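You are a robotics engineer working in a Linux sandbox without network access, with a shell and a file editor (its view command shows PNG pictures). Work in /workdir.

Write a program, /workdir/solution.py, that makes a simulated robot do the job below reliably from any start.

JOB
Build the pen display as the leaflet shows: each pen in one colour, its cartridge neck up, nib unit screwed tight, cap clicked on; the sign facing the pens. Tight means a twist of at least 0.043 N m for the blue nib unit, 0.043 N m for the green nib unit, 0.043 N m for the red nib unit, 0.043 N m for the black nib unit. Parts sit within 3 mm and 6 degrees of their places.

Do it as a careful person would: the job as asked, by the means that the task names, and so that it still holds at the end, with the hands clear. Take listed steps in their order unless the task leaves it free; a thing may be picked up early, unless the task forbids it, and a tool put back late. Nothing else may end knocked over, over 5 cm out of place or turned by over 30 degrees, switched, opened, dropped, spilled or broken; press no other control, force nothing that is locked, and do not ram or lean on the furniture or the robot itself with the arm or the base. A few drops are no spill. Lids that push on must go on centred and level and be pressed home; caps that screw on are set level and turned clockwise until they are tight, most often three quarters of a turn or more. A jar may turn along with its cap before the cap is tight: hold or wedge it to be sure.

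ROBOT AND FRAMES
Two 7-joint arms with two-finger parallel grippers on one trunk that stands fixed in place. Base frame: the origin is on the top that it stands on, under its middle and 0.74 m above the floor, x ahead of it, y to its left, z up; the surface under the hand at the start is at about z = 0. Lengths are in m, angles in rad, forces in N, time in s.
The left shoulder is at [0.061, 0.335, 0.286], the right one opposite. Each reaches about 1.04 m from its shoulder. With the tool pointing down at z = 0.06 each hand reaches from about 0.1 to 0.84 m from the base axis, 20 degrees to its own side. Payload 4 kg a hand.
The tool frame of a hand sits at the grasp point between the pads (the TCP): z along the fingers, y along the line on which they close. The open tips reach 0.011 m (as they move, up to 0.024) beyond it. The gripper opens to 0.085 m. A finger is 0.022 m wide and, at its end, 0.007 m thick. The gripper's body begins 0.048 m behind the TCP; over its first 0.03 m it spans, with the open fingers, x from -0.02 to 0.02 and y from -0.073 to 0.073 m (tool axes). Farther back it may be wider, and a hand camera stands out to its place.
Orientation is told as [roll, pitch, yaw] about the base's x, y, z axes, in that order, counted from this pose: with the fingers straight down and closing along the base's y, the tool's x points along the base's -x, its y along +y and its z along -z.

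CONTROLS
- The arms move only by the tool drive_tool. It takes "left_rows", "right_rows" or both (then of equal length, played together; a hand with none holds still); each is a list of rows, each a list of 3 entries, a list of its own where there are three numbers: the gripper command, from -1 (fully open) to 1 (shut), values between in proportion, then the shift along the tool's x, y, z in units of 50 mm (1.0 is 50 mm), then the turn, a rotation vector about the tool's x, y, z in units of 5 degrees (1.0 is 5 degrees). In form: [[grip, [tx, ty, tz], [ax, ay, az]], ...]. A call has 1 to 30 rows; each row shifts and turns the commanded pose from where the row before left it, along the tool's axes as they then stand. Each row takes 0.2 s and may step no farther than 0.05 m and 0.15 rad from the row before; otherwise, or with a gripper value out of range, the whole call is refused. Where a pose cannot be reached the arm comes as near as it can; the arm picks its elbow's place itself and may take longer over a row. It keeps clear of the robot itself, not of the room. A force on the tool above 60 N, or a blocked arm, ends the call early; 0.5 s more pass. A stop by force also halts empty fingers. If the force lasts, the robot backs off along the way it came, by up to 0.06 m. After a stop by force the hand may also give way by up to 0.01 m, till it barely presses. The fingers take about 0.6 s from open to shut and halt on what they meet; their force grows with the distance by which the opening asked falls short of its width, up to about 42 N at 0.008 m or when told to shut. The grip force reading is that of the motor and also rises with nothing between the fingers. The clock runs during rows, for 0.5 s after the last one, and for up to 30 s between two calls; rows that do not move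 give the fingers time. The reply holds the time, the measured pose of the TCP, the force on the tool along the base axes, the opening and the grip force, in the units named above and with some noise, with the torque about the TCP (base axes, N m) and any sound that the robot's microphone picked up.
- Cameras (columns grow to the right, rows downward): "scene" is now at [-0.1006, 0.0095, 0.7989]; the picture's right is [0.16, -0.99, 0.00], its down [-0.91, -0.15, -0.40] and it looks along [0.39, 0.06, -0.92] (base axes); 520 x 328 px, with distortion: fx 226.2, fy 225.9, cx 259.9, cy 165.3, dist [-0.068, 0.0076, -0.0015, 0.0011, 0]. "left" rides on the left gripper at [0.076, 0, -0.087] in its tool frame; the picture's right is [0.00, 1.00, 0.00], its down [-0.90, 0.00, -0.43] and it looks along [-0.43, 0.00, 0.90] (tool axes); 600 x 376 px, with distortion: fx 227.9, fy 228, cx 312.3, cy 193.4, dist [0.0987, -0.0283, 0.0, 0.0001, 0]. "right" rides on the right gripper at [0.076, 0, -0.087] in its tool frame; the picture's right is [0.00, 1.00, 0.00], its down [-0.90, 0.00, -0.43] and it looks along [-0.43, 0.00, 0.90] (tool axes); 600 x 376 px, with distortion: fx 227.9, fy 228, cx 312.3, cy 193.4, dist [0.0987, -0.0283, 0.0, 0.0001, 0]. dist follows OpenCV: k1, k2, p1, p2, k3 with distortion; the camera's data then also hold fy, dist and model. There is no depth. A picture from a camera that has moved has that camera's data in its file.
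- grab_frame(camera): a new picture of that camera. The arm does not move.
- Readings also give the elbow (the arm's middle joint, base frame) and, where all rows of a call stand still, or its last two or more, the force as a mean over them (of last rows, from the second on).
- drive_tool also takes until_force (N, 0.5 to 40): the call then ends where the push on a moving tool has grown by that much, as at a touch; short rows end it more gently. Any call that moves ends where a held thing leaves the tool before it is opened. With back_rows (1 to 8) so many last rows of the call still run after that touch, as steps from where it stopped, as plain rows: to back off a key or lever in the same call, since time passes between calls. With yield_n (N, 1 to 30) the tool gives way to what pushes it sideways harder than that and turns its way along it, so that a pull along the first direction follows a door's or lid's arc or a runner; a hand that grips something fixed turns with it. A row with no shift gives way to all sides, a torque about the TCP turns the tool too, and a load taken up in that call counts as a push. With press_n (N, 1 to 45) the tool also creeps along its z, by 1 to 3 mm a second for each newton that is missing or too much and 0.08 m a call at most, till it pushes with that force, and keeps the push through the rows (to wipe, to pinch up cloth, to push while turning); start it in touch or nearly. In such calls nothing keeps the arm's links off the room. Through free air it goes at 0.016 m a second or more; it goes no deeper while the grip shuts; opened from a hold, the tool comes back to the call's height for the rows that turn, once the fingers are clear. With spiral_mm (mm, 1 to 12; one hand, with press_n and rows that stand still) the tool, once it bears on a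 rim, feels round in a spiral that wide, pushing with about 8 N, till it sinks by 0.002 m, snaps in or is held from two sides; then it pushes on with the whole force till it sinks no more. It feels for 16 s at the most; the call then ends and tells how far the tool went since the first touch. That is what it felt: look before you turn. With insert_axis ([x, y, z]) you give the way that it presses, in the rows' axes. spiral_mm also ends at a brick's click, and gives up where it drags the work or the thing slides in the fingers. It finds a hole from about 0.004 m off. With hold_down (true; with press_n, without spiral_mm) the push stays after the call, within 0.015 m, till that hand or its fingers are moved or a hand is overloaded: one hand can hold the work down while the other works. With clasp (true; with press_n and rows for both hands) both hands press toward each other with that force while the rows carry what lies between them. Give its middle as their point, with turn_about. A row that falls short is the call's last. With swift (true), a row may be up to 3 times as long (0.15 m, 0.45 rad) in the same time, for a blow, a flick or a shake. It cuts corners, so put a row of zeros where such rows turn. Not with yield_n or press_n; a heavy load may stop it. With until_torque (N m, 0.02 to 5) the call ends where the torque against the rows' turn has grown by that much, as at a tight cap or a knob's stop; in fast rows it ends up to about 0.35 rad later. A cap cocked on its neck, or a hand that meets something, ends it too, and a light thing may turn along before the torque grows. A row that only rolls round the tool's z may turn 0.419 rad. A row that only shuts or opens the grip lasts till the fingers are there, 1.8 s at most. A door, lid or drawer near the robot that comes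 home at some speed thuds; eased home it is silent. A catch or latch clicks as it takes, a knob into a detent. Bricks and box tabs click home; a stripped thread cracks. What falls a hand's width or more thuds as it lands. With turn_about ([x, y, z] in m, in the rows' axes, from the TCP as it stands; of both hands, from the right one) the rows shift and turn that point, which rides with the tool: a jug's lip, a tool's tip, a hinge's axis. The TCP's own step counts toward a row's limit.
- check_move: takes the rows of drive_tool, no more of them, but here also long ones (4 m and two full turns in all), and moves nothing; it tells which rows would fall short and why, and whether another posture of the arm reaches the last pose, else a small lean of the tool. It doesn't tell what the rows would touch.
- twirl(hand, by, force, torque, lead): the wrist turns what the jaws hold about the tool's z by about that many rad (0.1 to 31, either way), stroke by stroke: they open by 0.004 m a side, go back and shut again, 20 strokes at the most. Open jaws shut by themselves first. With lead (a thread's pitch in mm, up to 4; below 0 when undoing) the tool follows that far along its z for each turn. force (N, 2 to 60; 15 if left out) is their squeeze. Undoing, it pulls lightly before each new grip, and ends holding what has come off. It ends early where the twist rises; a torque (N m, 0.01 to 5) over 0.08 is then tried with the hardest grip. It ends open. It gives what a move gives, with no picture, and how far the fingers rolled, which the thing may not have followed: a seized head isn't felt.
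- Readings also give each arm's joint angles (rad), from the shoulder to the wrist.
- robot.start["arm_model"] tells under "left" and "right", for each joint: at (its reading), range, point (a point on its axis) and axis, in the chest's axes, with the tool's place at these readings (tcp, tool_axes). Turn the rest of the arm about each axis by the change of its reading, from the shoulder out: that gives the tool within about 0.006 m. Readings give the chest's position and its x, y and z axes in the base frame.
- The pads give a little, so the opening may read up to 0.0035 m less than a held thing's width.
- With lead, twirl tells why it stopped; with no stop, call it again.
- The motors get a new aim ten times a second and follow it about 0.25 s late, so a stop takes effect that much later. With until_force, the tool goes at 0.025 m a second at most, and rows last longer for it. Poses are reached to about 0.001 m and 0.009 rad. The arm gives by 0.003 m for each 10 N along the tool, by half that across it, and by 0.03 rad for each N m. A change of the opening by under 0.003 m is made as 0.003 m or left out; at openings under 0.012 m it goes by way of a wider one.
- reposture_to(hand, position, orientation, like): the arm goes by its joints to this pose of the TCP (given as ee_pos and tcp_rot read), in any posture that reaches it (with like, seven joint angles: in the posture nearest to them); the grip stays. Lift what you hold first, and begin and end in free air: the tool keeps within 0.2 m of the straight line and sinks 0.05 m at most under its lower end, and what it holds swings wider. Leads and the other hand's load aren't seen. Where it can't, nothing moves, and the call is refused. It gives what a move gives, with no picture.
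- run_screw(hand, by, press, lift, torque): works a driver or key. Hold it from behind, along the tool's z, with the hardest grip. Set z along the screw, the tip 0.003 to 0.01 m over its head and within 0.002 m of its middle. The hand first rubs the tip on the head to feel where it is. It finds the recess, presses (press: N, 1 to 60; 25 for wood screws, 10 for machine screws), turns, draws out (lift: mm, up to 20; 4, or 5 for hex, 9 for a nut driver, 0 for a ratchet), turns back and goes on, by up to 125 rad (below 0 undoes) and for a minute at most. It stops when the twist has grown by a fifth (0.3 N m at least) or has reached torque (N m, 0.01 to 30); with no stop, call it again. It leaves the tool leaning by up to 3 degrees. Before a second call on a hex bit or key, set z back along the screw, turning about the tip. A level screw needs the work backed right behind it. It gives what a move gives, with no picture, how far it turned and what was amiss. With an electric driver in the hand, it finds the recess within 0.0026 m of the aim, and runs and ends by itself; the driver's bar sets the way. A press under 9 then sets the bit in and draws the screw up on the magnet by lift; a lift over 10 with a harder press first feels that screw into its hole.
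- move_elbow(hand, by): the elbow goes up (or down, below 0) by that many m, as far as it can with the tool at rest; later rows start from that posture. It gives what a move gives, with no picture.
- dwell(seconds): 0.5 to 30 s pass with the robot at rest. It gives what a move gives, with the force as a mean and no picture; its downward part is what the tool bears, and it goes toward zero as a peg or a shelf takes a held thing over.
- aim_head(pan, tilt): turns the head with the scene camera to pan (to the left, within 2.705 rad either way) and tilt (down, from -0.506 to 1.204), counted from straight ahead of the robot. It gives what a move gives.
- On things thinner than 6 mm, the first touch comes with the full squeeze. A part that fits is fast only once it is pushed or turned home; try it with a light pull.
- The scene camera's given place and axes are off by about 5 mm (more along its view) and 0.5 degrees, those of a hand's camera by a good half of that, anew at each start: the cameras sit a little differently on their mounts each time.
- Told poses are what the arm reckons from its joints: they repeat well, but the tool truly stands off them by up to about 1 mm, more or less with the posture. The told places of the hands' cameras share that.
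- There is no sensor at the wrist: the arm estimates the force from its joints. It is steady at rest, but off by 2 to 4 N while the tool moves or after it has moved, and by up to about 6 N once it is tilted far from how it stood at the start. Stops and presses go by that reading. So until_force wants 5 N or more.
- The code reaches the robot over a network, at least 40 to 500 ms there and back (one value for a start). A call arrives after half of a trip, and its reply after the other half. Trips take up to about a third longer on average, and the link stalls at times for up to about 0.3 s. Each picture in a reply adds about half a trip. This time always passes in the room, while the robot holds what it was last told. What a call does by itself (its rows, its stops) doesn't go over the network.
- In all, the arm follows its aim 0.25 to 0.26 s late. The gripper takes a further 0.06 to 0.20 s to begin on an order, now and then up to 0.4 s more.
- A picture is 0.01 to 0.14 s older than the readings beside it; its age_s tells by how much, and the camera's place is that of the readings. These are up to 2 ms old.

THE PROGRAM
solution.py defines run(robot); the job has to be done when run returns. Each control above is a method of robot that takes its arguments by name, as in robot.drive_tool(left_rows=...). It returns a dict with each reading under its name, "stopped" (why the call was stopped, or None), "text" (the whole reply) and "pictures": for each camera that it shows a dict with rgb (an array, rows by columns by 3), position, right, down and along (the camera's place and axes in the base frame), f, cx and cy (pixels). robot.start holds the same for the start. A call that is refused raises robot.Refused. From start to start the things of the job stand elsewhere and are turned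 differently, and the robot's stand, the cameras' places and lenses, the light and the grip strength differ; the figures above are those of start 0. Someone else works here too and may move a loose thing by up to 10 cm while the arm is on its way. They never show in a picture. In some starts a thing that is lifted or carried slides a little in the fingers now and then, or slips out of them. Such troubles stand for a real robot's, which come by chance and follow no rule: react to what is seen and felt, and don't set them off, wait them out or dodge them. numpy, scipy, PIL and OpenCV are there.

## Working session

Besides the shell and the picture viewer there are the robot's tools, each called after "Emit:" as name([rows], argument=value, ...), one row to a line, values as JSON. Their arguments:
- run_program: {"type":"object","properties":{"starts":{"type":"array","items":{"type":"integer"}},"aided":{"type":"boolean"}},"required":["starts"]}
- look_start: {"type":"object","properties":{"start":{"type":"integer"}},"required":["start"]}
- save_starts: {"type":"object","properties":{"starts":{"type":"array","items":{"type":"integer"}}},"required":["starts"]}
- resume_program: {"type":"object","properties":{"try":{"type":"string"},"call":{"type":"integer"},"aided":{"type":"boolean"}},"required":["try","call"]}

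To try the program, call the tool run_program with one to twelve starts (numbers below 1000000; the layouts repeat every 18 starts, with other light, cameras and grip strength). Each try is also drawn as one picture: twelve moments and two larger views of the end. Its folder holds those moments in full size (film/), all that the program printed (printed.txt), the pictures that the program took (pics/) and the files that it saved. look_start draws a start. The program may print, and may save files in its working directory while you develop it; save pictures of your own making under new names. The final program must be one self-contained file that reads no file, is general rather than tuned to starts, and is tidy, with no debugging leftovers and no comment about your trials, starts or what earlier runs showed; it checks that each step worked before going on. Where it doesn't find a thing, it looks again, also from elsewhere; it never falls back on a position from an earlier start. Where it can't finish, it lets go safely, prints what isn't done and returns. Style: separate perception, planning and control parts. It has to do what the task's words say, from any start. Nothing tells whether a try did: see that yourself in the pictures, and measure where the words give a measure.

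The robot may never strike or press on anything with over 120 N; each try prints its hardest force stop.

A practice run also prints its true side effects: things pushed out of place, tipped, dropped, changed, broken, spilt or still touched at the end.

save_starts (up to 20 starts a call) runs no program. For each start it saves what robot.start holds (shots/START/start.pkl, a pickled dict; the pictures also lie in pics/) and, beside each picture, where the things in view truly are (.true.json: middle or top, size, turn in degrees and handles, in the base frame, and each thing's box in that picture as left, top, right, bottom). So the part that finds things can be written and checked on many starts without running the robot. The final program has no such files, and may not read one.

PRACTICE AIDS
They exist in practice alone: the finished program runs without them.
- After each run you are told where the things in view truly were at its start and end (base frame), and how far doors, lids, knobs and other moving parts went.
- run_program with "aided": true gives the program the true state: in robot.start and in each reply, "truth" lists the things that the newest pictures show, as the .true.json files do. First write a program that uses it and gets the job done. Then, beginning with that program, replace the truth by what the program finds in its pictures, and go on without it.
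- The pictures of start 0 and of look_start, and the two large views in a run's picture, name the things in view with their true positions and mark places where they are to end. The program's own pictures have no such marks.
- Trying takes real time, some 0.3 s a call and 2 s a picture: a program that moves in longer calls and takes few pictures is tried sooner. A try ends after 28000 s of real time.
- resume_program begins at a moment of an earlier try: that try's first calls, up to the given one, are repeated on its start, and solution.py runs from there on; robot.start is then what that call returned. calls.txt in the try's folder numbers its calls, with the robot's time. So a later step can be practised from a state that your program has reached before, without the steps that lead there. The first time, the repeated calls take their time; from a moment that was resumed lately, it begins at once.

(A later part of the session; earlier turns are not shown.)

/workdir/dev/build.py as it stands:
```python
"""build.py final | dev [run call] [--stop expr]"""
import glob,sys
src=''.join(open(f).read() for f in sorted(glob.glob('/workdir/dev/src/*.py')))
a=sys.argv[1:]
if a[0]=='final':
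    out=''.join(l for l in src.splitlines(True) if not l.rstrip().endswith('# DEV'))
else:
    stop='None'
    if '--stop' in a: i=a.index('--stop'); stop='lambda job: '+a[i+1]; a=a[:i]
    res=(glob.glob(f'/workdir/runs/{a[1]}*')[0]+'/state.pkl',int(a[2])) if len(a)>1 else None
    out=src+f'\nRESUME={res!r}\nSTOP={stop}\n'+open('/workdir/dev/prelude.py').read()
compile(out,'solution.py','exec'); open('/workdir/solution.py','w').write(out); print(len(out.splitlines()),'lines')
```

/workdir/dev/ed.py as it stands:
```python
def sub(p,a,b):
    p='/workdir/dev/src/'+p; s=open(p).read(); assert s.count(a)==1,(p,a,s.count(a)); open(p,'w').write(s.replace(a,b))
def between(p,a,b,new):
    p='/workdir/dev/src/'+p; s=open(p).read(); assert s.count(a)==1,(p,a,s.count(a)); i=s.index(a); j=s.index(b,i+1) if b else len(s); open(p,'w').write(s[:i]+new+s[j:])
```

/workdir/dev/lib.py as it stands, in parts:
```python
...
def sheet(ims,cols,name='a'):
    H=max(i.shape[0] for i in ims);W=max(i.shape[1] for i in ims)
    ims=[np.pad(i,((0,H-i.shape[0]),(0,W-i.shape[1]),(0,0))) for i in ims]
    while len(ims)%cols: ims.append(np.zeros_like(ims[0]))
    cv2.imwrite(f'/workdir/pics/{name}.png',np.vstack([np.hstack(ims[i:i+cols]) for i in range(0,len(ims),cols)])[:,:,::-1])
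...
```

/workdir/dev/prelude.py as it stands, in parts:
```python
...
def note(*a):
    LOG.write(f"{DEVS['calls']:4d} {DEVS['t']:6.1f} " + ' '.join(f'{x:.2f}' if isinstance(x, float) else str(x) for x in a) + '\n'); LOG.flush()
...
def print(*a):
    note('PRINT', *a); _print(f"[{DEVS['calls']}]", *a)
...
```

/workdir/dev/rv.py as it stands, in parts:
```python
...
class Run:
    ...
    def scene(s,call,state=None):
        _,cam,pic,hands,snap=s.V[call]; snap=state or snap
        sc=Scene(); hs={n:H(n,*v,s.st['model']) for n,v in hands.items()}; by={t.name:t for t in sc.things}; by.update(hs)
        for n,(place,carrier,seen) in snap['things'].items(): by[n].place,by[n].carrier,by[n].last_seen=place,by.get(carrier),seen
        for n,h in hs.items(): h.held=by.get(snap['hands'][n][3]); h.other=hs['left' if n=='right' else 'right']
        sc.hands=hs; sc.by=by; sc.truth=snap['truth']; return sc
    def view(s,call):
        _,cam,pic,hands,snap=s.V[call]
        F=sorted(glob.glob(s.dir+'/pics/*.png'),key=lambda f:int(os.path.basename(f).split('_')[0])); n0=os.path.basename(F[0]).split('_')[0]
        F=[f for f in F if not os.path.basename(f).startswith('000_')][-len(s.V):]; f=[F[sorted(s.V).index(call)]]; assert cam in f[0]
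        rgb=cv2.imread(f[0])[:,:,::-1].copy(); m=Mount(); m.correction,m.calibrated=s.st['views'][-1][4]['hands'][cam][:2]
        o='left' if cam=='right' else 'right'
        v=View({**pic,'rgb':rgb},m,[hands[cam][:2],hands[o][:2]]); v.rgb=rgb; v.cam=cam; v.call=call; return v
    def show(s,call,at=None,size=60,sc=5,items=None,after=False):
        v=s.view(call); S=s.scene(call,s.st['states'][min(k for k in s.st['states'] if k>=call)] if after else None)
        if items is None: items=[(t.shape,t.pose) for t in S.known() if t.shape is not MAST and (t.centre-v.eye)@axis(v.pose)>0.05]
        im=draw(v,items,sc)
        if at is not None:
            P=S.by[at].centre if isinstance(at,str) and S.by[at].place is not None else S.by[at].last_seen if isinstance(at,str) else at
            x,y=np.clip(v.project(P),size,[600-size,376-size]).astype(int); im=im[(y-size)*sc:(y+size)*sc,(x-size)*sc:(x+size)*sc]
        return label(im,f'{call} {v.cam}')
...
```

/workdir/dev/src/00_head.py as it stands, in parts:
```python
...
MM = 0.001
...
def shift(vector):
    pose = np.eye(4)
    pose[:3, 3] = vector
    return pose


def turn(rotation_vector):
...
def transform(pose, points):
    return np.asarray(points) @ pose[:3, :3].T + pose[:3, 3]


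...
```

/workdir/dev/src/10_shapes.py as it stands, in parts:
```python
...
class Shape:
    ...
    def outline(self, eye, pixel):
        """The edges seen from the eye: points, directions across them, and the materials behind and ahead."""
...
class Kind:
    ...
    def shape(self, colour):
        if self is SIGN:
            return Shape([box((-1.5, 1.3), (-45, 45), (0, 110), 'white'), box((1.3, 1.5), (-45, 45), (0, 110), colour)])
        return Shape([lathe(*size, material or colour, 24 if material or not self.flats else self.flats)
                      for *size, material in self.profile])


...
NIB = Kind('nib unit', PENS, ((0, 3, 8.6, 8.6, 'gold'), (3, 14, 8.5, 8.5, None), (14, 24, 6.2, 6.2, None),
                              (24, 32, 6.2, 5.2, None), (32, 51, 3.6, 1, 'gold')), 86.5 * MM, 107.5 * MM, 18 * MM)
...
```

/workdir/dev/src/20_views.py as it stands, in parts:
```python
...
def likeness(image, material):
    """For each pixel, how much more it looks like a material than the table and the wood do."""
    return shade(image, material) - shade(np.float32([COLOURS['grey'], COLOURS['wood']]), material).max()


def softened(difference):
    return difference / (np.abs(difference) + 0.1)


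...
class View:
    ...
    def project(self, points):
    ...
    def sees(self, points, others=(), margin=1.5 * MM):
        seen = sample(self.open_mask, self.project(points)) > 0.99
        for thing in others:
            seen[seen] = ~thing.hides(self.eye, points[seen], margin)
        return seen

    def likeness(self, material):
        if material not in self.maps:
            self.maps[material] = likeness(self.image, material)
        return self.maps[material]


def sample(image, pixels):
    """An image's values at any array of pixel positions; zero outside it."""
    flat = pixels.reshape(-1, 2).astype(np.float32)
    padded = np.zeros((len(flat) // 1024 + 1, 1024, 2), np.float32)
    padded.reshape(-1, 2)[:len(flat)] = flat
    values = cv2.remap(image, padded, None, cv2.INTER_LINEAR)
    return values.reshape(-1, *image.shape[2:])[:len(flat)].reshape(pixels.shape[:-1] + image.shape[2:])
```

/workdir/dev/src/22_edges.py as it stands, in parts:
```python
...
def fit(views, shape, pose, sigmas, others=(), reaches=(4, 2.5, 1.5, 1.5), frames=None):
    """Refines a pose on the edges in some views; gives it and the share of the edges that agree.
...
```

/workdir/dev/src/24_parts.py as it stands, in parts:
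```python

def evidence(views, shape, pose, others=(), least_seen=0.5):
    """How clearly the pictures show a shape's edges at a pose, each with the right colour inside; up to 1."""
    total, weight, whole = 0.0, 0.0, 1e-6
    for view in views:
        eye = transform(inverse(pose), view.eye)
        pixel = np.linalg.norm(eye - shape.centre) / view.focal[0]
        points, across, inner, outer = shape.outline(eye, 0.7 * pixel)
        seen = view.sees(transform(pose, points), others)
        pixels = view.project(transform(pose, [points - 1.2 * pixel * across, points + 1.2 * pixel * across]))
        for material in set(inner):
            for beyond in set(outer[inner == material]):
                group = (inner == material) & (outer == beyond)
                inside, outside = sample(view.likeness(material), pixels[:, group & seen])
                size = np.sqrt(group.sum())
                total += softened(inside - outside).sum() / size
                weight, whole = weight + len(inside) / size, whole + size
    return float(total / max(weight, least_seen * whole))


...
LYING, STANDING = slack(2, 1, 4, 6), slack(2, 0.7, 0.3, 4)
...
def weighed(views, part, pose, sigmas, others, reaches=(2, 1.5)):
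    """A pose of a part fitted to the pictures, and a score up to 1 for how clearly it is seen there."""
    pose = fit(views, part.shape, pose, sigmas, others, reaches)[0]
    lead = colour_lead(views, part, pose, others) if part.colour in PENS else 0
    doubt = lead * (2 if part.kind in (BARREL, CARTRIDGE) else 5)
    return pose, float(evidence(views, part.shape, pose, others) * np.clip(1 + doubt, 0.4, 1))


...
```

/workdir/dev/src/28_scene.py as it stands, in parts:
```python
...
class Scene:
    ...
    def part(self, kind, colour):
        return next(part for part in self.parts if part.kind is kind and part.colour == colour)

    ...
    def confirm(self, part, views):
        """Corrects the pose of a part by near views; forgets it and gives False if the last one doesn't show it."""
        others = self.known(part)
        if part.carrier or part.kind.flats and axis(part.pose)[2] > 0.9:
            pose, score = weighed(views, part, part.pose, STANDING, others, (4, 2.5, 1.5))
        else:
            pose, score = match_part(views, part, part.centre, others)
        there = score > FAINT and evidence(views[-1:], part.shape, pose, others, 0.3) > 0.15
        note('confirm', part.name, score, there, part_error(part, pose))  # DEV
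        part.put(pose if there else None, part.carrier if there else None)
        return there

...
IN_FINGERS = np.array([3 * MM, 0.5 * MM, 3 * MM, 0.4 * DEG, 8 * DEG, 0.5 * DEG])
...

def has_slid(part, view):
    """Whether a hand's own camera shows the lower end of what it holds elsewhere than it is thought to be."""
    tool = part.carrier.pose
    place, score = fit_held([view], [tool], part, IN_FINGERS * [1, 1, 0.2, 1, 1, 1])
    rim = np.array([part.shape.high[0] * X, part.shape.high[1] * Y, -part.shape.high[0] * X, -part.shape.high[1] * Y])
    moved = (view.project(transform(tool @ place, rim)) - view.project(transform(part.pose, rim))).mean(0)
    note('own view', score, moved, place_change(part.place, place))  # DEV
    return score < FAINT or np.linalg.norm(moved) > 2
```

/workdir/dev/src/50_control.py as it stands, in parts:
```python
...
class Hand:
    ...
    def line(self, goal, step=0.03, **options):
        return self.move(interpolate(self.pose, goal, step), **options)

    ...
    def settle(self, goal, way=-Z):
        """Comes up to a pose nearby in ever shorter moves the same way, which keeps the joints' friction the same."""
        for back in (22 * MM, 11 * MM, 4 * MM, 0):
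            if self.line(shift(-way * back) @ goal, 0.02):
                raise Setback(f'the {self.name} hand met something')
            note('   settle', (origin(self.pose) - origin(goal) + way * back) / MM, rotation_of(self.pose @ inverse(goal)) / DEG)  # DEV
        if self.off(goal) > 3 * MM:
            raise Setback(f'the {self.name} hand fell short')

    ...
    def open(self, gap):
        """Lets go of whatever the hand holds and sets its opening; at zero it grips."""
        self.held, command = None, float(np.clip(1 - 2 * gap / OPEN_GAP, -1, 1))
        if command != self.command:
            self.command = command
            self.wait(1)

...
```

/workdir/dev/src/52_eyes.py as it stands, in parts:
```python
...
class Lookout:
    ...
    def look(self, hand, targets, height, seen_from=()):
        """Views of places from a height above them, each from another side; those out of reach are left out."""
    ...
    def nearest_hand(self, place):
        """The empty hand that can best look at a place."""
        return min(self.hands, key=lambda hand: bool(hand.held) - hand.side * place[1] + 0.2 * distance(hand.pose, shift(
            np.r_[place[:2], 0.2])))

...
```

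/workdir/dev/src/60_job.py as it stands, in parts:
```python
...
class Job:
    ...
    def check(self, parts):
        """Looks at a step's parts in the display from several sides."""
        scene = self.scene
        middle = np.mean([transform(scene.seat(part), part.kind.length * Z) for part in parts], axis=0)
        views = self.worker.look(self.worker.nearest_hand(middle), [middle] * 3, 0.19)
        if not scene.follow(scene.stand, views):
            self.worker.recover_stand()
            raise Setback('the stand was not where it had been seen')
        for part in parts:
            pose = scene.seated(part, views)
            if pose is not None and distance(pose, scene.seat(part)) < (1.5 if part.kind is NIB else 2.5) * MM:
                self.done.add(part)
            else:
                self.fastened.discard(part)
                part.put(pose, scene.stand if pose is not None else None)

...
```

```bash
cd /workdir; export OMP_NUM_THREADS=1 OPENBLAS_NUM_THREADS=1; cat dev/lib.py | head -40; python - <<'E'
exec(open('/workdir/dev/rv.py').read().split("if __name__")[0])
r=Run('014')
ims=[r.show(106,'blue barrel',sc=4,size=55),r.show(106,'blue barrel',sc=4,size=55,items=[]),r.show(289,'green cartridge',sc=4,size=55),r.show(289,'green cartridge',sc=4,size=55,items=[]),
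r.show(329,'black cartridge',sc=4,size=55),r.show(329,'black cartridge',sc=4,size=55,items=[]),r.show(185,'black barrel',sc=4,size=55),r.show(185,'black barrel',sc=4,size=55,items=[])]
sheet(ims,4)
E
```

```text
import glob,pickle,time,sys,os
import numpy as np, cv2
np.set_printoptions(suppress=True,precision=2,linewidth=170)
def note(*a): print(*[round(x,2) if isinstance(x,float) else x for x in a]) if VERB else None
VERB=False
def part_error(part,pose): return ''
for _f in sorted(glob.glob('/workdir/dev/src/*.py')):
    exec(compile(open(_f).read(),_f,'exec'))
STARTS=[0,1,19]+list(range(2,18))
def load(s): return pickle.load(open(sorted(glob.glob(f'/workdir/runs/*_start{s}/data.pkl'))[-1],'rb'))
def tpose(t):
    """true pose, origin at the middle"""
    a=(t['yaw']-90)*DEG; ti=t['tilt']*DEG
    if t['tilt']==0: return shift(t['centre'])@turn(Z*t['yaw']*DEG)
    return pose_along(t['centre'],heading(a)*np.sin(ti)+Z*np.cos(ti),heading(a+np.pi/2))
def rdpose(rd,h):
    p=shift(rd[h+'_ee_pos']); p[:3,:3]=Rotation.from_euler('xyz',rd[h+'_tcp_rot']).as_matrix()@np.diag([-1.,1,-1]); return p
def rawproj(p,P):
    q=(P-p['position'])@np.c_[p['right'],p['down'],p['along']]; x=q[...,:2]/q[...,2:]; r2=(x*x).sum(-1,keepdims=True)
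    return x*(1+p['dist'][0]*r2+p['dist'][1]*r2*r2)*p['f']+[p['cx'],p['cy']]
def sheet(ims,cols,name='a'):
    H=max(i.shape[0] for i in ims);W=max(i.shape[1] for i in ims)
    ims=[np.pad(i,((0,H-i.shape[0]),(0,W-i.shape[1]),(0,0))) for i in ims]
    while len(ims)%cols: ims.append(np.zeros_like(ims[0]))
    cv2.imwrite(f'/workdir/pics/{name}.png',np.vstack([np.hstack(ims[i:i+cols]) for i in range(0,len(ims),cols)])[:,:,::-1])
def label(im,t):
    im=np.ascontiguousarray(im); cv2.putText(im,str(t),(3,12),0,0.42,(255,255,0),1); return im
def views_of(d,mounts=None):
    mounts=mounts or {'left':Mount(),'right':Mount()}; out=[]
    for p in d['pics']:
        if p['tag'] in('away','gripper'): continue
        c=p['cam']; o='left' if c=='right' else 'right'
        v=View(p['pic'],mounts[c],[(rdpose(p['rd'],h),float(np.clip(p['rd'][h+'_finger_gap'],0,OPEN_GAP))) for h in(c,o)]); v.tag=p['tag']; v.cam=c; v.truth={t['name']:t for t in p['truth']}; v.rgb=p['pic']['rgb']; out.append(v)
    return out,mounts
def calibrated(s,M=[]):
    if not M: M.append(pickle.load(open('/workdir/dev/mounts.pkl','rb')))
    d=load(s); V,m=views_of(d)
    for c in m: m[c].correction=M[0][s][c]; m[c].calibrated=True
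    return d,V
def err(p,t,sym=360): return np.r_[(origin(p)[:2]-t['centre'][:2])*1000,(yaw_of(p)/DEG-t['yaw']+sym/2)%sym-sym/2]
```

View /workdir/pics/a.png

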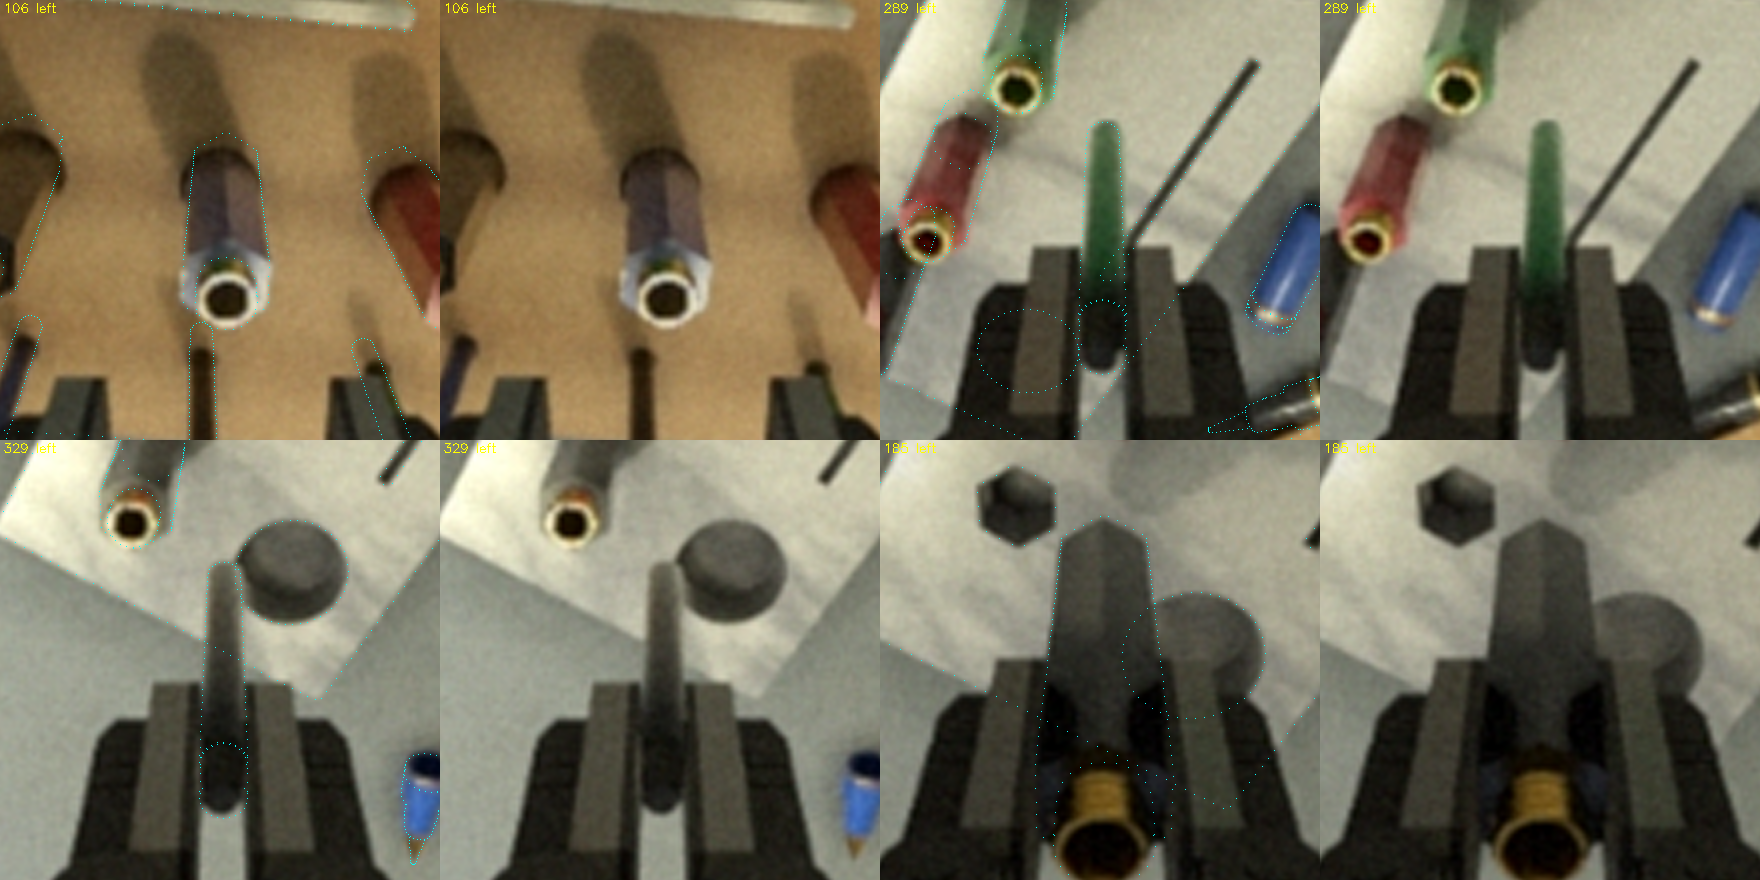

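```bash
cd /workdir; export OMP_NUM_THREADS=1 OPENBLAS_NUM_THREADS=1; python - <<'E'
exec(open('/workdir/dev/ed.py').read())
sub('24_parts','''def evidence(views, shape, pose, others=(), least_seen=0.5):
    """How clearly the pictures show a shape's edges at a pose, each with the right colour inside; up to 1."""''','''def evidence(views, shape, pose, others=(), least_seen=0.5, up_to=np.inf):
    """How clearly the pictures show a shape's edges up to a height, each with the right colour inside; up to 1."""''')
sub('24_parts','''        points, across, inner, outer = shape.outline(eye, 0.7 * pixel)
        seen = view.sees(transform(pose, points), others)
        pixels''','''        outline = shape.outline(eye, 0.7 * pixel)
        points, across, inner, outer = (values[outline[0][:, 2] < up_to] for values in outline)
        seen = view.sees(transform(pose, points), others)
        pixels''')
between('28_scene','def has_slid','ZZZ','') if False else None
s=open('/workdir/dev/src/28_scene.py').read()
s=s[:s.index('def has_slid')]+'''def has_slid(part, view):
    """Whether a hand's own camera shows the lower end of what it holds elsewhere than it is thought to be."""
    pose = part.carrier.pose @ fit([view], part.shape, part.place, IN_FINGERS * [1, 1, 0.2, 1, 1, 1],
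                                   reaches=(5, 3, 2, 1.5), frames=[part.carrier.pose])[0]
    rim = np.array([part.shape.high[0] * X, part.shape.high[1] * Y, -part.shape.high[0] * X, -part.shape.high[1] * Y])
    moved = (view.project(transform(pose, rim)) - view.project(transform(part.pose, rim))).mean(0)
    note('own view', evidence([view], part.shape, pose, up_to=3 * MM), moved)  # DEV
    return np.linalg.norm(moved) > 2 or evidence([view], part.shape, pose, up_to=3 * MM) < 0.15
'''
open('/workdir/dev/src/28_scene.py','w').write(s)
sub('28_scene','''            pose, score = weighed(views, part, part.pose, STANDING, others, (4, 2.5, 1.5))
''','''            pose = fit(views, part.shape, part.pose, STANDING, others)[0]
            score = evidence(views, part.shape, pose, others)
''')
sub('60_job','''self.worker.look(self.worker.nearest_hand(middle), [middle] * 3, 0.19)''','''self.worker.look(self.worker.nearest_hand(middle), middle + 0.06 * np.array([Y, -X, -Y]), 0.17)''')
sub('60_job','''< (1.5 if part.kind is NIB else 2.5) * MM:''','''< 3 * MM:''')
E
python - <<'E'
exec(open('/workdir/dev/rv.py').read().split("if __name__")[0])
VERB=True
r=Run('014')
for c in (127,156,185,231,289,300,329,340):
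    S=r.scene(c); p=S.hands['left'].held; v=r.view(c); print(c,p.name,has_slid(p,v))
    p0=p.place
    for d in (shift(Z*.012),shift(-Z*.012),turn(Y*.06)): 
        p.place=d@p0; print('   ',has_slid(p,v))
E
python dev/build.py dev 014 347; tail -3 runs/014_start0/calls.txt | cut -c1-200
```

```text
2167 lines
345 570.2 s drive_tool
346 571.1 s drive_tool
347 572.5 s drive_toolTraceback (most recent call last):
  File "<stdin>", line 2, in <module>
  File "<string>", line 2, in sub
FileNotFoundError: [Errno 2] No such file or directory: '/workdir/dev/src/24_parts'
Traceback (most recent call last):
  File "<stdin>", line 5, in <module>
  File "/workdir/dev/src/28_scene.py", line 199, in has_slid
    note('own view', score, moved, place_change(part.place, place))  # DEV
                                   ^^^^^^^^^^^^
NameError: name 'place_change' is not defined
```

```bash
cd /workdir; export OMP_NUM_THREADS=1 OPENBLAS_NUM_THREADS=1; cat > dev/ed.py <<'E'
import glob as _g
def _f(f): return _g.glob('/workdir/dev/src/'+f.replace('.py','')+'*')[0]
def sub(f,old,new):
    p=_f(f); s=open(p).read(); assert s.count(old)==1,(f,s.count(old),old[:80]); open(p,'w').write(s.replace(old,new))
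def between(f,start,end,new):
    p=_f(f); s=open(p).read(); assert s.count(start)==1,(f,s.count(start),start); i=s.index(start); j=s.index(end,i+1) if end else len(s); open(p,'w').write(s[:i]+new+s[j:])
E
echo "def place_change(a, b): return f'd{(origin(b) - origin(a)) / MM} r{rotation_of(b @ inverse(a)) / DEG}'" >> dev/lib.py
python - <<'E'
exec(open('/workdir/dev/ed.py').read())
sub('24_parts','''def evidence(views, shape, pose, others=(), least_seen=0.5):
    """How clearly the pictures show a shape's edges at a pose, each with the right colour inside; up to 1."""''','''def evidence(views, shape, pose, others=(), least_seen=0.5, up_to=np.inf):
    """How clearly the pictures show a shape's edges up to a height, each with the right colour inside; up to 1."""''')
sub('24_parts','''        points, across, inner, outer = shape.outline(eye, 0.7 * pixel)
        seen = view.sees(transform(pose, points), others)
        pixels''','''        outline = shape.outline(eye, 0.7 * pixel)
        points, across, inner, outer = (values[outline[0][:, 2] < up_to] for values in outline)
        seen = view.sees(transform(pose, points), others)
        pixels''')
between('28_scene','def has_slid',None,'''def has_slid(part, view):
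    """Whether a hand's own camera shows the lower end of what it holds elsewhere than it is thought to be."""
    pose = part.carrier.pose @ fit([view], part.shape, part.place, IN_FINGERS * [1, 1, 0.2, 1, 1, 1],
                                   reaches=(5, 3, 2, 1.5), frames=[part.carrier.pose])[0]
    rim = np.array([part.shape.high[0] * X, part.shape.high[1] * Y, -part.shape.high[0] * X, -part.shape.high[1] * Y])
    moved = (view.project(transform(pose, rim)) - view.project(transform(part.pose, rim))).mean(0)
    note('own view', evidence([view], part.shape, pose, up_to=3 * MM), moved)  # DEV
    return np.linalg.norm(moved) > 2 or evidence([view], part.shape, pose, up_to=3 * MM) < 0.15
''')
sub('28_scene','''            pose, score = weighed(views, part, part.pose, STANDING, others, (4, 2.5, 1.5))
''','''            pose = fit(views, part.shape, part.pose, STANDING, others)[0]
            score = evidence(views, part.shape, pose, others)
''')
sub('60_job','''self.worker.look(self.worker.nearest_hand(middle), [middle] * 3, 0.19)''','''self.worker.look(self.worker.nearest_hand(middle), middle + 0.06 * np.array([Y, -X, -Y]), 0.17)''')
sub('60_job','''< (1.5 if part.kind is NIB else 2.5) * MM:''','''< 3 * MM:''')
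E
python - <<'E'
exec(open('/workdir/dev/rv.py').read().split("if __name__")[0])
VERB=True
r=Run('014')
for c in (127,156,185,231,289,300,329,340):
    S=r.scene(c); p=S.hands['left'].held; v=r.view(c); print(c,p.name,has_slid(p,v))
    p0=p.place; VERB=False; o=[]
    for d in (shift(Z*.012),shift(-Z*.012),turn(Y*.06),turn(-Y*.06),turn(Y*.15),turn(-Y*.15)): 
        p.place=d@p0; o.append(bool(has_slid(p,v)))
    print(o); VERB=True
E
python dev/build.py dev 014 347
```

```text
own view 0.51 [-0.07  1.61]
127 green barrel False
[True, True, True, True, True, True]
own view 0.61 [-0.04  0.71]
156 red barrel False
[True, False, True, True, True, True]
own view 0.74 [-0.27  0.78]
185 black barrel False
[True, True, True, True, True, False]
own view 0.59 [-0.    0.57]
231 blue barrel False
[True, False, True, False, True, True]
own view 0.45 [0.9  0.05]
289 green cartridge False
[True, False, True, True, True, True]
own view 0.37 [0.29 0.53]
300 green cartridge False
[True, False, True, False, True, True]
own view 0.26 [-0.03  0.4 ]
329 black cartridge False
[True, False, True, False, True, True]
own view 0.34 [-0.16  0.55]
340 black cartridge False
[True, False, True, False, True, False]
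2169 lines
```

```bash
cd /workdir; export OMP_NUM_THREADS=1 OPENBLAS_NUM_THREADS=1; sed -i 's/up_to=3 \* MM/up_to=0.5 * MM/g' dev/src/28_scene.py
python - <<'E'
exec(open('/workdir/dev/rv.py').read().split("if __name__")[0])
VERB=True
r=Run('014')
for c in (127,156,185,231,289,300,329,340):
    S=r.scene(c); p=S.hands['left'].held; v=r.view(c); print(c,p.name,has_slid(p,v))
    p0=p.place; VERB=False; o=[]
    for d in (shift(Z*.012),shift(-Z*.012),turn(Y*.06),turn(-Y*.06),turn(Y*.15),turn(-Y*.15)): 
        p.place=d@p0; o.append(bool(has_slid(p,v)))
    print(o); VERB=True
E
python dev/build.py dev 014 347
```

```text
own view 0.52 [-0.07  1.61]
127 green barrel False
[True, True, True, True, True, True]
own view 0.62 [-0.04  0.71]
156 red barrel False
[True, False, True, True, True, True]
own view 0.74 [-0.27  0.78]
185 black barrel False
[True, True, True, True, True, False]
own view 0.59 [-0.    0.57]
231 blue barrel False
[True, True, True, False, True, True]
own view 0.45 [0.9  0.05]
289 green cartridge False
[True, False, True, True, True, True]
own view 0.38 [0.29 0.53]
300 green cartridge False
[True, False, True, False, True, True]
own view 0.29 [-0.03  0.4 ]
329 black cartridge False
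[True, False, True, False, True, True]
own view 0.39 [-0.16  0.55]
340 black cartridge False
[True, False, True, False, True, False]
2169 lines
```

```bash
cd /workdir; export OMP_NUM_THREADS=1 OPENBLAS_NUM_THREADS=1; python - <<'E'
exec(open('/workdir/dev/ed.py').read())
sub('24_parts','''def evidence(views, shape, pose, others=(), least_seen=0.5, up_to=np.inf):
    """How clearly the pictures show a shape's edges up to a height, each with the right colour inside; up to 1."""''','''def evidence(views, shape, pose, others=(), least_seen=0.5):
    """How clearly the pictures show a shape's edges at a pose, each with the right colour inside; up to 1."""''')
sub('24_parts','''        outline = shape.outline(eye, 0.7 * pixel)
        points, across, inner, outer = (values[outline[0][:, 2] < up_to] for values in outline)
''','''        points, across, inner, outer = shape.outline(eye, 0.7 * pixel)
''')
between('28_scene','def has_slid',None,'''def has_slid(part, view):
    """Whether a hand's own camera shows the lower end of what it holds elsewhere than it is thought to be."""
    tool, foot = part.carrier.pose, part.shape.pieces[0]
    place = fit([view], part.shape, part.place, IN_FINGERS * [1, 1, 0.2, 1, 1, 1], (), (5, 3, 2, 1.5), [tool])[0]
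    seen, expected = (view.project(transform(pose, foot.bottom)) for pose in (tool @ place, part.pose))
    inside, outside = sample(view.likeness(foot.material), seen[seen[:, 1].argmin()] + [[0, 1.5], [0, -1.5]])
    note('own view', softened(inside - outside), (seen - expected).mean(0))  # DEV
    return np.linalg.norm((seen - expected).mean(0)) > 2 or softened(inside - outside) < 0.2
''')
sub('50_control','''            if self.line(shift(-way * back) @ goal, 0.02):
''','''            if self.line(shift(-way * back) @ goal, 0.02, **({'until_force': 15} if back < 10 * MM else {})):
''')
E
python - <<'E'
exec(open('/workdir/dev/rv.py').read().split("if __name__")[0])
VERB=True
r=Run('014')
for c in (127,156,185,231,289,300,329,340):
    S=r.scene(c); p=S.hands['left'].held; v=r.view(c); print(c,p.name,has_slid(p,v))
    p0=p.place; VERB=False; o=[]
    for d in (shift(Z*.012),shift(-Z*.012),turn(Y*.06),turn(-Y*.06),turn(Y*.15),turn(-Y*.15)): 
        p.place=d@p0; o.append(bool(has_slid(p,v)))
    print(o); VERB=True
E
python dev/build.py dev 014 347
```

```text
own view 0.5566973 [-0.07  1.61]
127 green barrel False
[True, True, True, True, True, True]
own view 0.68208015 [-0.04  0.71]
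156 red barrel False
[True, True, True, True, True, True]
own view 0.75947696 [-0.27  0.78]
185 black barrel False
[False, True, False, True, True, False]
own view 0.64325315 [-0.    0.57]
231 blue barrel False
[True, True, True, False, True, True]
own view 0.5891515 [0.9  0.05]
289 green cartridge False
[True, True, True, True, True, True]
own view 0.47219387 [0.29 0.53]
300 green cartridge False
[True, False, True, False, True, True]
own view 0.7530341 [-0.03  0.4 ]
329 black cartridge False
[True, False, True, False, True, True]
own view 0.7412649 [-0.16  0.55]
340 black cartridge False
[True, False, True, False, True, True]
2168 lines
```

Emit:
resume_program(try="014_start0", call=347, aided=true)

```text
start 0: the program ran to its end; ended at 2414 s after 899 calls; force stops 0; side effects: none; picture: runs/015_start0/film.png
truly, at the start (base frame, m): pen stand middle [0.296, -0.034, 0.015], turned -153.0 degrees; blue pen barrel middle [0.335, 0.205, 0.049], turned -90.0 degrees; blue ink cartridge middle [0.283, 0.255, 0.043], turned -90.0 degrees; green pen barrel middle [0.335, 0.305, 0.049], turned -90.0 degrees; green ink cartridge middle [0.283, 0.155, 0.043], turned -90.0 degrees; red pen barrel middle [0.335, 0.155, 0.049], turned -90.0 degrees; red ink cartridge middle [0.283, 0.305, 0.043], turned -90.0 degrees; black pen barrel middle [0.335, 0.255, 0.049], turned -90.0 degrees; black ink cartridge middle [0.283, 0.205, 0.043], turned -90.0 degrees; purple ink bottle middle [0.358, -0.313, 0.041], turned 37.0 degrees; orange ink bottle middle [0.402, -0.251, 0.041], turned -132.0 degrees; pen sign middle [0.393, 0.23, 0.061], turned -90.0 degrees; blue nib unit middle [0.219, -0.221, 0.006], turned -37.0 degrees; blue pen cap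 middle [0.326, -0.129, 0.009], turned 128.0 degrees; green nib unit middle [0.246, -0.311, 0.014], turned -150.0 degrees; green pen cap middle [0.304, -0.332, 0.021], turned 115.0 degrees
truly, at the end (base frame, m): pen stand middle [0.296, -0.034, 0.015], turned -153.0 degrees; blue pen barrel middle [0.347, 0.025, 0.051], turned -93.0 degrees; green pen barrel middle [0.304, 0.003, 0.051], turned -34.0 degrees; red pen barrel middle [0.262, -0.019, 0.051], turned -93.0 degrees; black pen barrel middle [0.218, -0.04, 0.051], turned -95.0 degrees; purple ink bottle middle [0.358, -0.313, 0.041], turned 37.0 degrees; orange ink bottle middle [0.402, -0.251, 0.041], turned -132.0 degrees; pen sign middle [0.391, 0.231, 0.061], turned -90.0 degrees; blue nib unit middle [0.347, 0.025, 0.112], turned -43.0 degrees; blue pen cap middle [0.347, 0.025, 0.124], turned 2.0 degrees; green nib unit middle [0.304, 0.003, 0.112], turned 24.0 degrees; green pen cap middle [0.304, 0.003, 0.124], turned -21.0 degrees; red nib unit middle [0.262, -0.019, 0.112], turned -22.0 degrees; red pen cap middle [0.262, -0.019, 0.124], turned -54.0 degrees; black nib unit middle [0.218, -0.04, 0.112], turned 7.0 degrees; black pen cap middle [0.218, -0.04, 0.124], turned 124.0 degrees
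[618] Setback: the left arm did not get where it was sent.
[913] Setback: the blue cap did not go in.
[1152] Setback: the red cap did not go in.
[1171] Setback: the red cap did not go in.
[1189] Setback: the red cap did not go in.
[1244] Setback: the red cap did not click.
[1246] Not done: red cap, purple ink bottle, orange ink bottle, teal sign.
```

```bash
cd /workdir; cat > dev/lg.sh <<'E'
#!/bin/bash
# lg.sh RUN from to [pattern to drop]
awk -v a=${2:-0} -v b=${3:-99999} '$1+0>=a && $1+0<=b && $2 ~ /^[0-9.]+$/' /workdir/runs/$1*/log.txt | grep -Ev "${4:-settle|follow|move_elbow}" | sed -E 's/ +/ /g; s/\[ /[/g; s/ \]/]/g' | cut -c1-${W:-150}
E
chmod +x dev/lg.sh; dev/lg.sh 015 347 860 "settle|follow|move_elbow| hover| barrel 0|inspect2"; tail -1 runs/015_start0/log.txt
```

```text
 347 0.0 == blue cartridge 1
 351 577.1 confirm blue cartridge 0.54 True at [280.3 256.27 42.31] tilt 2 err [-2.7 1.27 -0.69] tt 0
 351 577.1 take blue cartridge left 0.61 4.00 0.00 20.80
 357 585.1 shut 7.30 6.80 [0.21 0.13 1.14]
 358 586.7 == blue cartridge 2
 362 593.8 inspect blue cartridge 0.84 d[0.68 0.14 0.31] r[-0.04 0.96 -0.04]
 369 604.8 own view 0.5221415 [0.07 0.79]
 374 614.5 lowered blue cartridge [-0.03 -0.07 1.74]
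 376 617.0 == red cartridge 1
 380 622.3 confirm red cartridge 0.51 True at [280.24 305.59 42.3] tilt 1 err [-1.76 -0.41 -0.7] tt 0
 380 622.3 take red cartridge left 1.01 4.00 1.00 20.80
 386 631.4 shut 6.70 6.80 [-0.08 -1.27 1.26]
 387 633.0 == red cartridge 2
 391 639.5 inspect red cartridge 0.80 d[0.34 -0.1 0.07] r[0.05 -0.13 0.]
 398 650.3 own view 0.7742434 [-0.29 1.37]
 403 659.8 lowered red cartridge [0.3 -1.06 3.16]
 405 662.0 == check 1
 415 675.0 seated blue cartridge 0.55 [0.26 0.69 0.4] 0.91
 415 675.0 seated green cartridge 0.69 [0.07 0.78 4.53] 1.79
 415 675.0 seated red cartridge 0.64 [0.08 0.51 5.35] 1.64
 415 675.0 seated black cartridge 0.43 [-0.36 -0.41 -0.15] 0.33
 415 675.0 == green cartridge 2
 425 689.0 press 15 [1.08 -2.4 -1.63]
 426 690.4 == red cartridge 3
 435 700.8 press 15 [1.06 -2.19 -1.58]
 436 702.1 == check 1
 445 713.0 seated blue cartridge 0.67 [-0.35 1.98 0.76] 2.22
 445 713.0 seated green cartridge 0.81 [0.06 1.07 0.18] 1.21
 445 713.0 seated red cartridge 0.65 [0.31 0.12 -0.21] 0.15
 445 713.0 seated black cartridge 0.34 [0.67 -0.47 -3.46] 0.72
 445 713.0 == red nib unit 1
 455 736.1 confirm red nib unit 0.68 True at [394.87 -401.62 18.14] tilt 102 err [-0.13 -0.62 0.14] tt 99
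 455 736.1 take red nib unit right 1.83 2.99 1.30 33.20
 461 744.4 shut 16.70 17.20 [1.04 0.18 -0.7]
 462 745.9 == red nib unit 2
 469 758.1 handover red nib unit 0.69 d[0.13 0.03 -0.13] r[0.01 -0.44 0.08]
 475 766.9 shut 12.40 12.40 [0.3 0.12 0.68]
 477 769.3 == red nib unit 3
 483 780.3 inspect red nib unit 0.73 d[0.63 -0.22 0.82] r[0.01 -0.02 0.]
 490 791.0 own view 0.7934202 [-1.48 2.28]
 494 798.2 inspect red nib unit 0.71 d[-0.74 -0.19 0.12] r[0.06 -1.62 -0.01]
 501 809.1 own view 0.7915879 [-1.5 3.81]
 506 814.8 lowered red nib unit [0.01 0.19 9.74]
 508 817.2 == red nib unit 4
 517 889.8 twirl 17.98 None 19.20 [1.75 -0.03 0.52]
 518 911.4 twirl 0.73 the twist at the wrist rose to the torque asked for 19.20 [0.65 0.47 0.42]
 519 922.4 twirl 0.04 the twist at the wrist rose to the torque asked for 19.20 [0.85 0.67 0.22]
 520 923.9 == blue nib unit 1
 527 934.9 confirm blue nib unit 0.71 True at [218.75 -219.8 5.99] tilt 100 err [-0.25 1.2 -0.01] tt 99
 527 934.9 take blue nib unit left 8.69 2.22 2.97 28.20
 534 945.7 shut 16.70 17.20 [-0.49 0.05 -0.7]
 535 947.3 == blue nib unit 2
 542 957.8 handover blue nib unit 0.68 d[1.72 0.1 -2.1] r[0. 3.5 -0.13]
 548 965.8 shut 12.40 12.40 [-1.32 -1.02 -0.19]
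 550 968.3 == blue nib unit 3
 557 981.0 inspect blue nib unit 0.67 d[0.81 -0.2 -0.6] r[-0.08 -0.86 -0.02]
 564 991.8 own view 0.6225882 [2.28 1.69]
 569 1001.4 inspect blue nib unit 0.64 d[-0.62 -0.14 -0.06] r[-0.02 1.13 -0.01]
 576 1012.1 own view 0.5570466 [2.62 1.97]
 581 1018.0 lowered blue nib unit [0.57 -0.52 7.66]
 583 1020.3 == blue nib unit 4
 592 1090.4 twirl 14.31 None 19.20 [0.26 0.82 3.04]
 593 1113.5 twirl 3.00 None 19.20 [-0.04 0.02 2.34]
 594 1136.3 twirl 1.54 the twist at the wrist rose to the torque asked for 19.20 [0.56 -0.18 1.24]
 595 1147.2 twirl 0.04 the twist at the wrist rose to the torque asked for 19.20 [0.66 0.22 1.14]
 596 1148.6 == green nib unit 1
 607 1174.0 confirm green nib unit 0.68 True at [245.55 -310.46 12.64] tilt 82 err [-0.45 0.54 -1.36] tt 78
 608 1175.5 take green nib unit left 6.77 3.44 0.00 33.20
 614 1183.0 shut 17.30 17.20 [0.51 -0.52 -0.]
 615 1184.4 ! left drive_tool ['left hand out of reach, approached as far as the arm can: row 4 (row 4: the arm would meet the other']
 615 1184.4 == green nib unit 2
 616 1185.5 ! left drive_tool ['left hand out of reach, approached as far as the arm can: row 1 (row 1: the arm would meet the other']
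 617 1186.3 ! left drive_tool ['left hand out of reach, approached as far as the arm can: row 1 (row 1: the arm would meet the other']
 618 1191.8 ! left reposture_to []
 618 1191.8 PRINT Setback: the left arm did not get where it was sent.
 618 1191.8 == green nib unit 3
 625 1201.7 handover green nib unit 0.61 d[1.19 -0.06 -0.86] r[-0.01 3.89 0.09]
 631 1210.0 shut 12.40 12.40 [0.12 0.05 0.24]
 633 1212.6 == green nib unit 4
 639 1223.7 inspect green nib unit 0.71 d[0.74 0.03 -0.49] r[-0.09 1.21 0.]
 646 1234.8 own view 0.73442996 [1.16 1.03]
 651 1241.0 lowered green nib unit [-0.83 0.22 5.23]
 653 1243.6 == green nib unit 5
 662 1312.8 twirl 14.31 None 19.20 [1.06 0.95 2.76]
 663 1336.5 twirl 3.00 None 19.20 [0.96 1.05 2.26]
 664 1359.1 twirl 1.54 the twist at the wrist rose to the torque asked for 19.20 [0.86 1.25 1.36]
 665 1370.4 twirl 0.04 the twist at the wrist rose to the torque asked for 19.20 [0.66 1.25 1.36]
 666 1371.8 == black nib unit 1
 673 1387.1 confirm black nib unit 0.64 True at [284.59 -184.09 6.21] tilt 101 err [-0.41 -0.09 0.21] tt 99
 679 1395.5 drag black nib unit right [-20.74 46.15 0.] [0.44 0.68 -0.62]
 687 1410.9 confirm black nib unit 0.61 True at [284.29 -179.09 6.44] tilt 102 err [-0.71 4.91 0.44] tt 99
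 687 1410.9 == black nib unit 2
 693 1417.9 found blue cap 0.81 at [416.46 -82.11 9.07] tilt 89 err [1.46 -1.11 0.07] tt 90
 693 1417.9 confirm black nib unit 0.66 True at [285.27 -179.04 5.77] tilt 101 err [0.27 4.96 -0.23] tt 99
 698 1425.9 drag black nib unit right [3.71 21.31 0.] [0.82 0.62 0.14]
 706 1436.2 confirm black nib unit 0.70 True at [283.1 -173.37 6.18] tilt 99 err [-1.9 10.63 0.18] tt 99
 706 1436.2 == black nib unit 3
 712 1442.2 confirm black nib unit 0.69 True at [283.21 -173.54 5.74] tilt 100 err [-1.79 10.46 -0.26] tt 99
 712 1442.2 take black nib unit right 4.89 2.27 3.35 33.20
 719 1451.8 shut 17.30 17.20 [-0.13 -0.36 1.32]
 720 1453.3 == black nib unit 4
 727 1463.5 handover black nib unit 0.66 d[0.28 0.1 -0.54] r[0.05 0.24 0.2]
 733 1471.5 shut 12.40 12.40 [0.24 -0.53 -0.2]
 735 1474.2 == black nib unit 5
 741 1485.5 inspect black nib unit 0.74 d[1.25 -0.1 -0.11] r[0.02 1.32 -0.]
 748 1496.0 own view 0.6134603 [-0.89 0.49]
 753 1502.3 lowered black nib unit [0.24 -0.53 7.19]
 755 1504.9 == black nib unit 6
 764 1577.0 twirl 17.98 None 19.20 [0.46 0.73 1.66]
 765 1598.6 twirl 0.73 the twist at the wrist rose to the torque asked for 19.20 [0.36 0.23 1.76]
 766 1609.5 twirl 0.05 the twist at the wrist rose to the torque asked for 19.20 [0.06 -0.07 1.56]
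 767 1611.0 == check 5
 776 1622.0 seated blue nib unit 0.68 [0.32 0.99 0.37] 2.45
 776 1622.0 seated green nib unit 0.58 [0.68 0.12 -0.56] 1.01
 776 1622.0 seated red nib unit 0.48 [0.19 0.73 -1.18] 0.24
 776 1622.0 seated black nib unit 0.61 [-0.18 -0.72 -0.47] 1.18
 776 1622.0 == green cap 1
 785 1641.2 confirm green cap 0.73 True at [303.6 -332.05 20.76] tilt 90 err [-0.4 -0.05 -0.24] tt 90
 785 1641.2 take green cap right 1.38 2.80 0.00 34.00
 791 1649.5 shut 17.50 18.00 [-0.44 -0.48 0.31]
 792 1651.1 == green cap 2
 799 1662.3 handover green cap 0.62 d[-3.16 0.24 3.01] r[0.01 -0.8 0.24]
 805 1670.5 shut 17.30 17.50 [0.67 -0.02 -0.33]
 807 1673.0 == green cap 3
 813 1683.3 inspect green cap 0.75 d[1.51 0.02 2.33] r[0.12 0.14 0.01]
 820 1694.4 own view -0.10334601 [0.02 0.28]
 824 1701.8 inspect green cap 0.77 d[-0.16 0.24 0.03] r[-0.07 -1.57 -0.]
 831 1713.6 own view -0.12158518 [-0.15 0.01]
 836 1721.7 lowered green cap [1.05 -0.86 0.44]
 838 1724.0 == green cap 4
 848 1735.3 press 15 [1.88 -1.85 0.31]
 849 1737.5 press 25 [2.68 -3.95 -0.09]
 850 1739.6 ! left drive_tool ['heard: snap']
 850 1739.6 press 35 snap [3.38 -4.45 -0.99]
 851 1741.0 == blue cap 1
 860 1758.4 confirm blue cap 0.73 True at [414.21 -81.44 9.14] tilt 92 err [-0.79 -0.44 0.14] tt 90
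 860 1758.4 take blue cap right 5.01 2.08 3.13 29.00
1246 2414.4 real 2921.20 cpu 70.89
```

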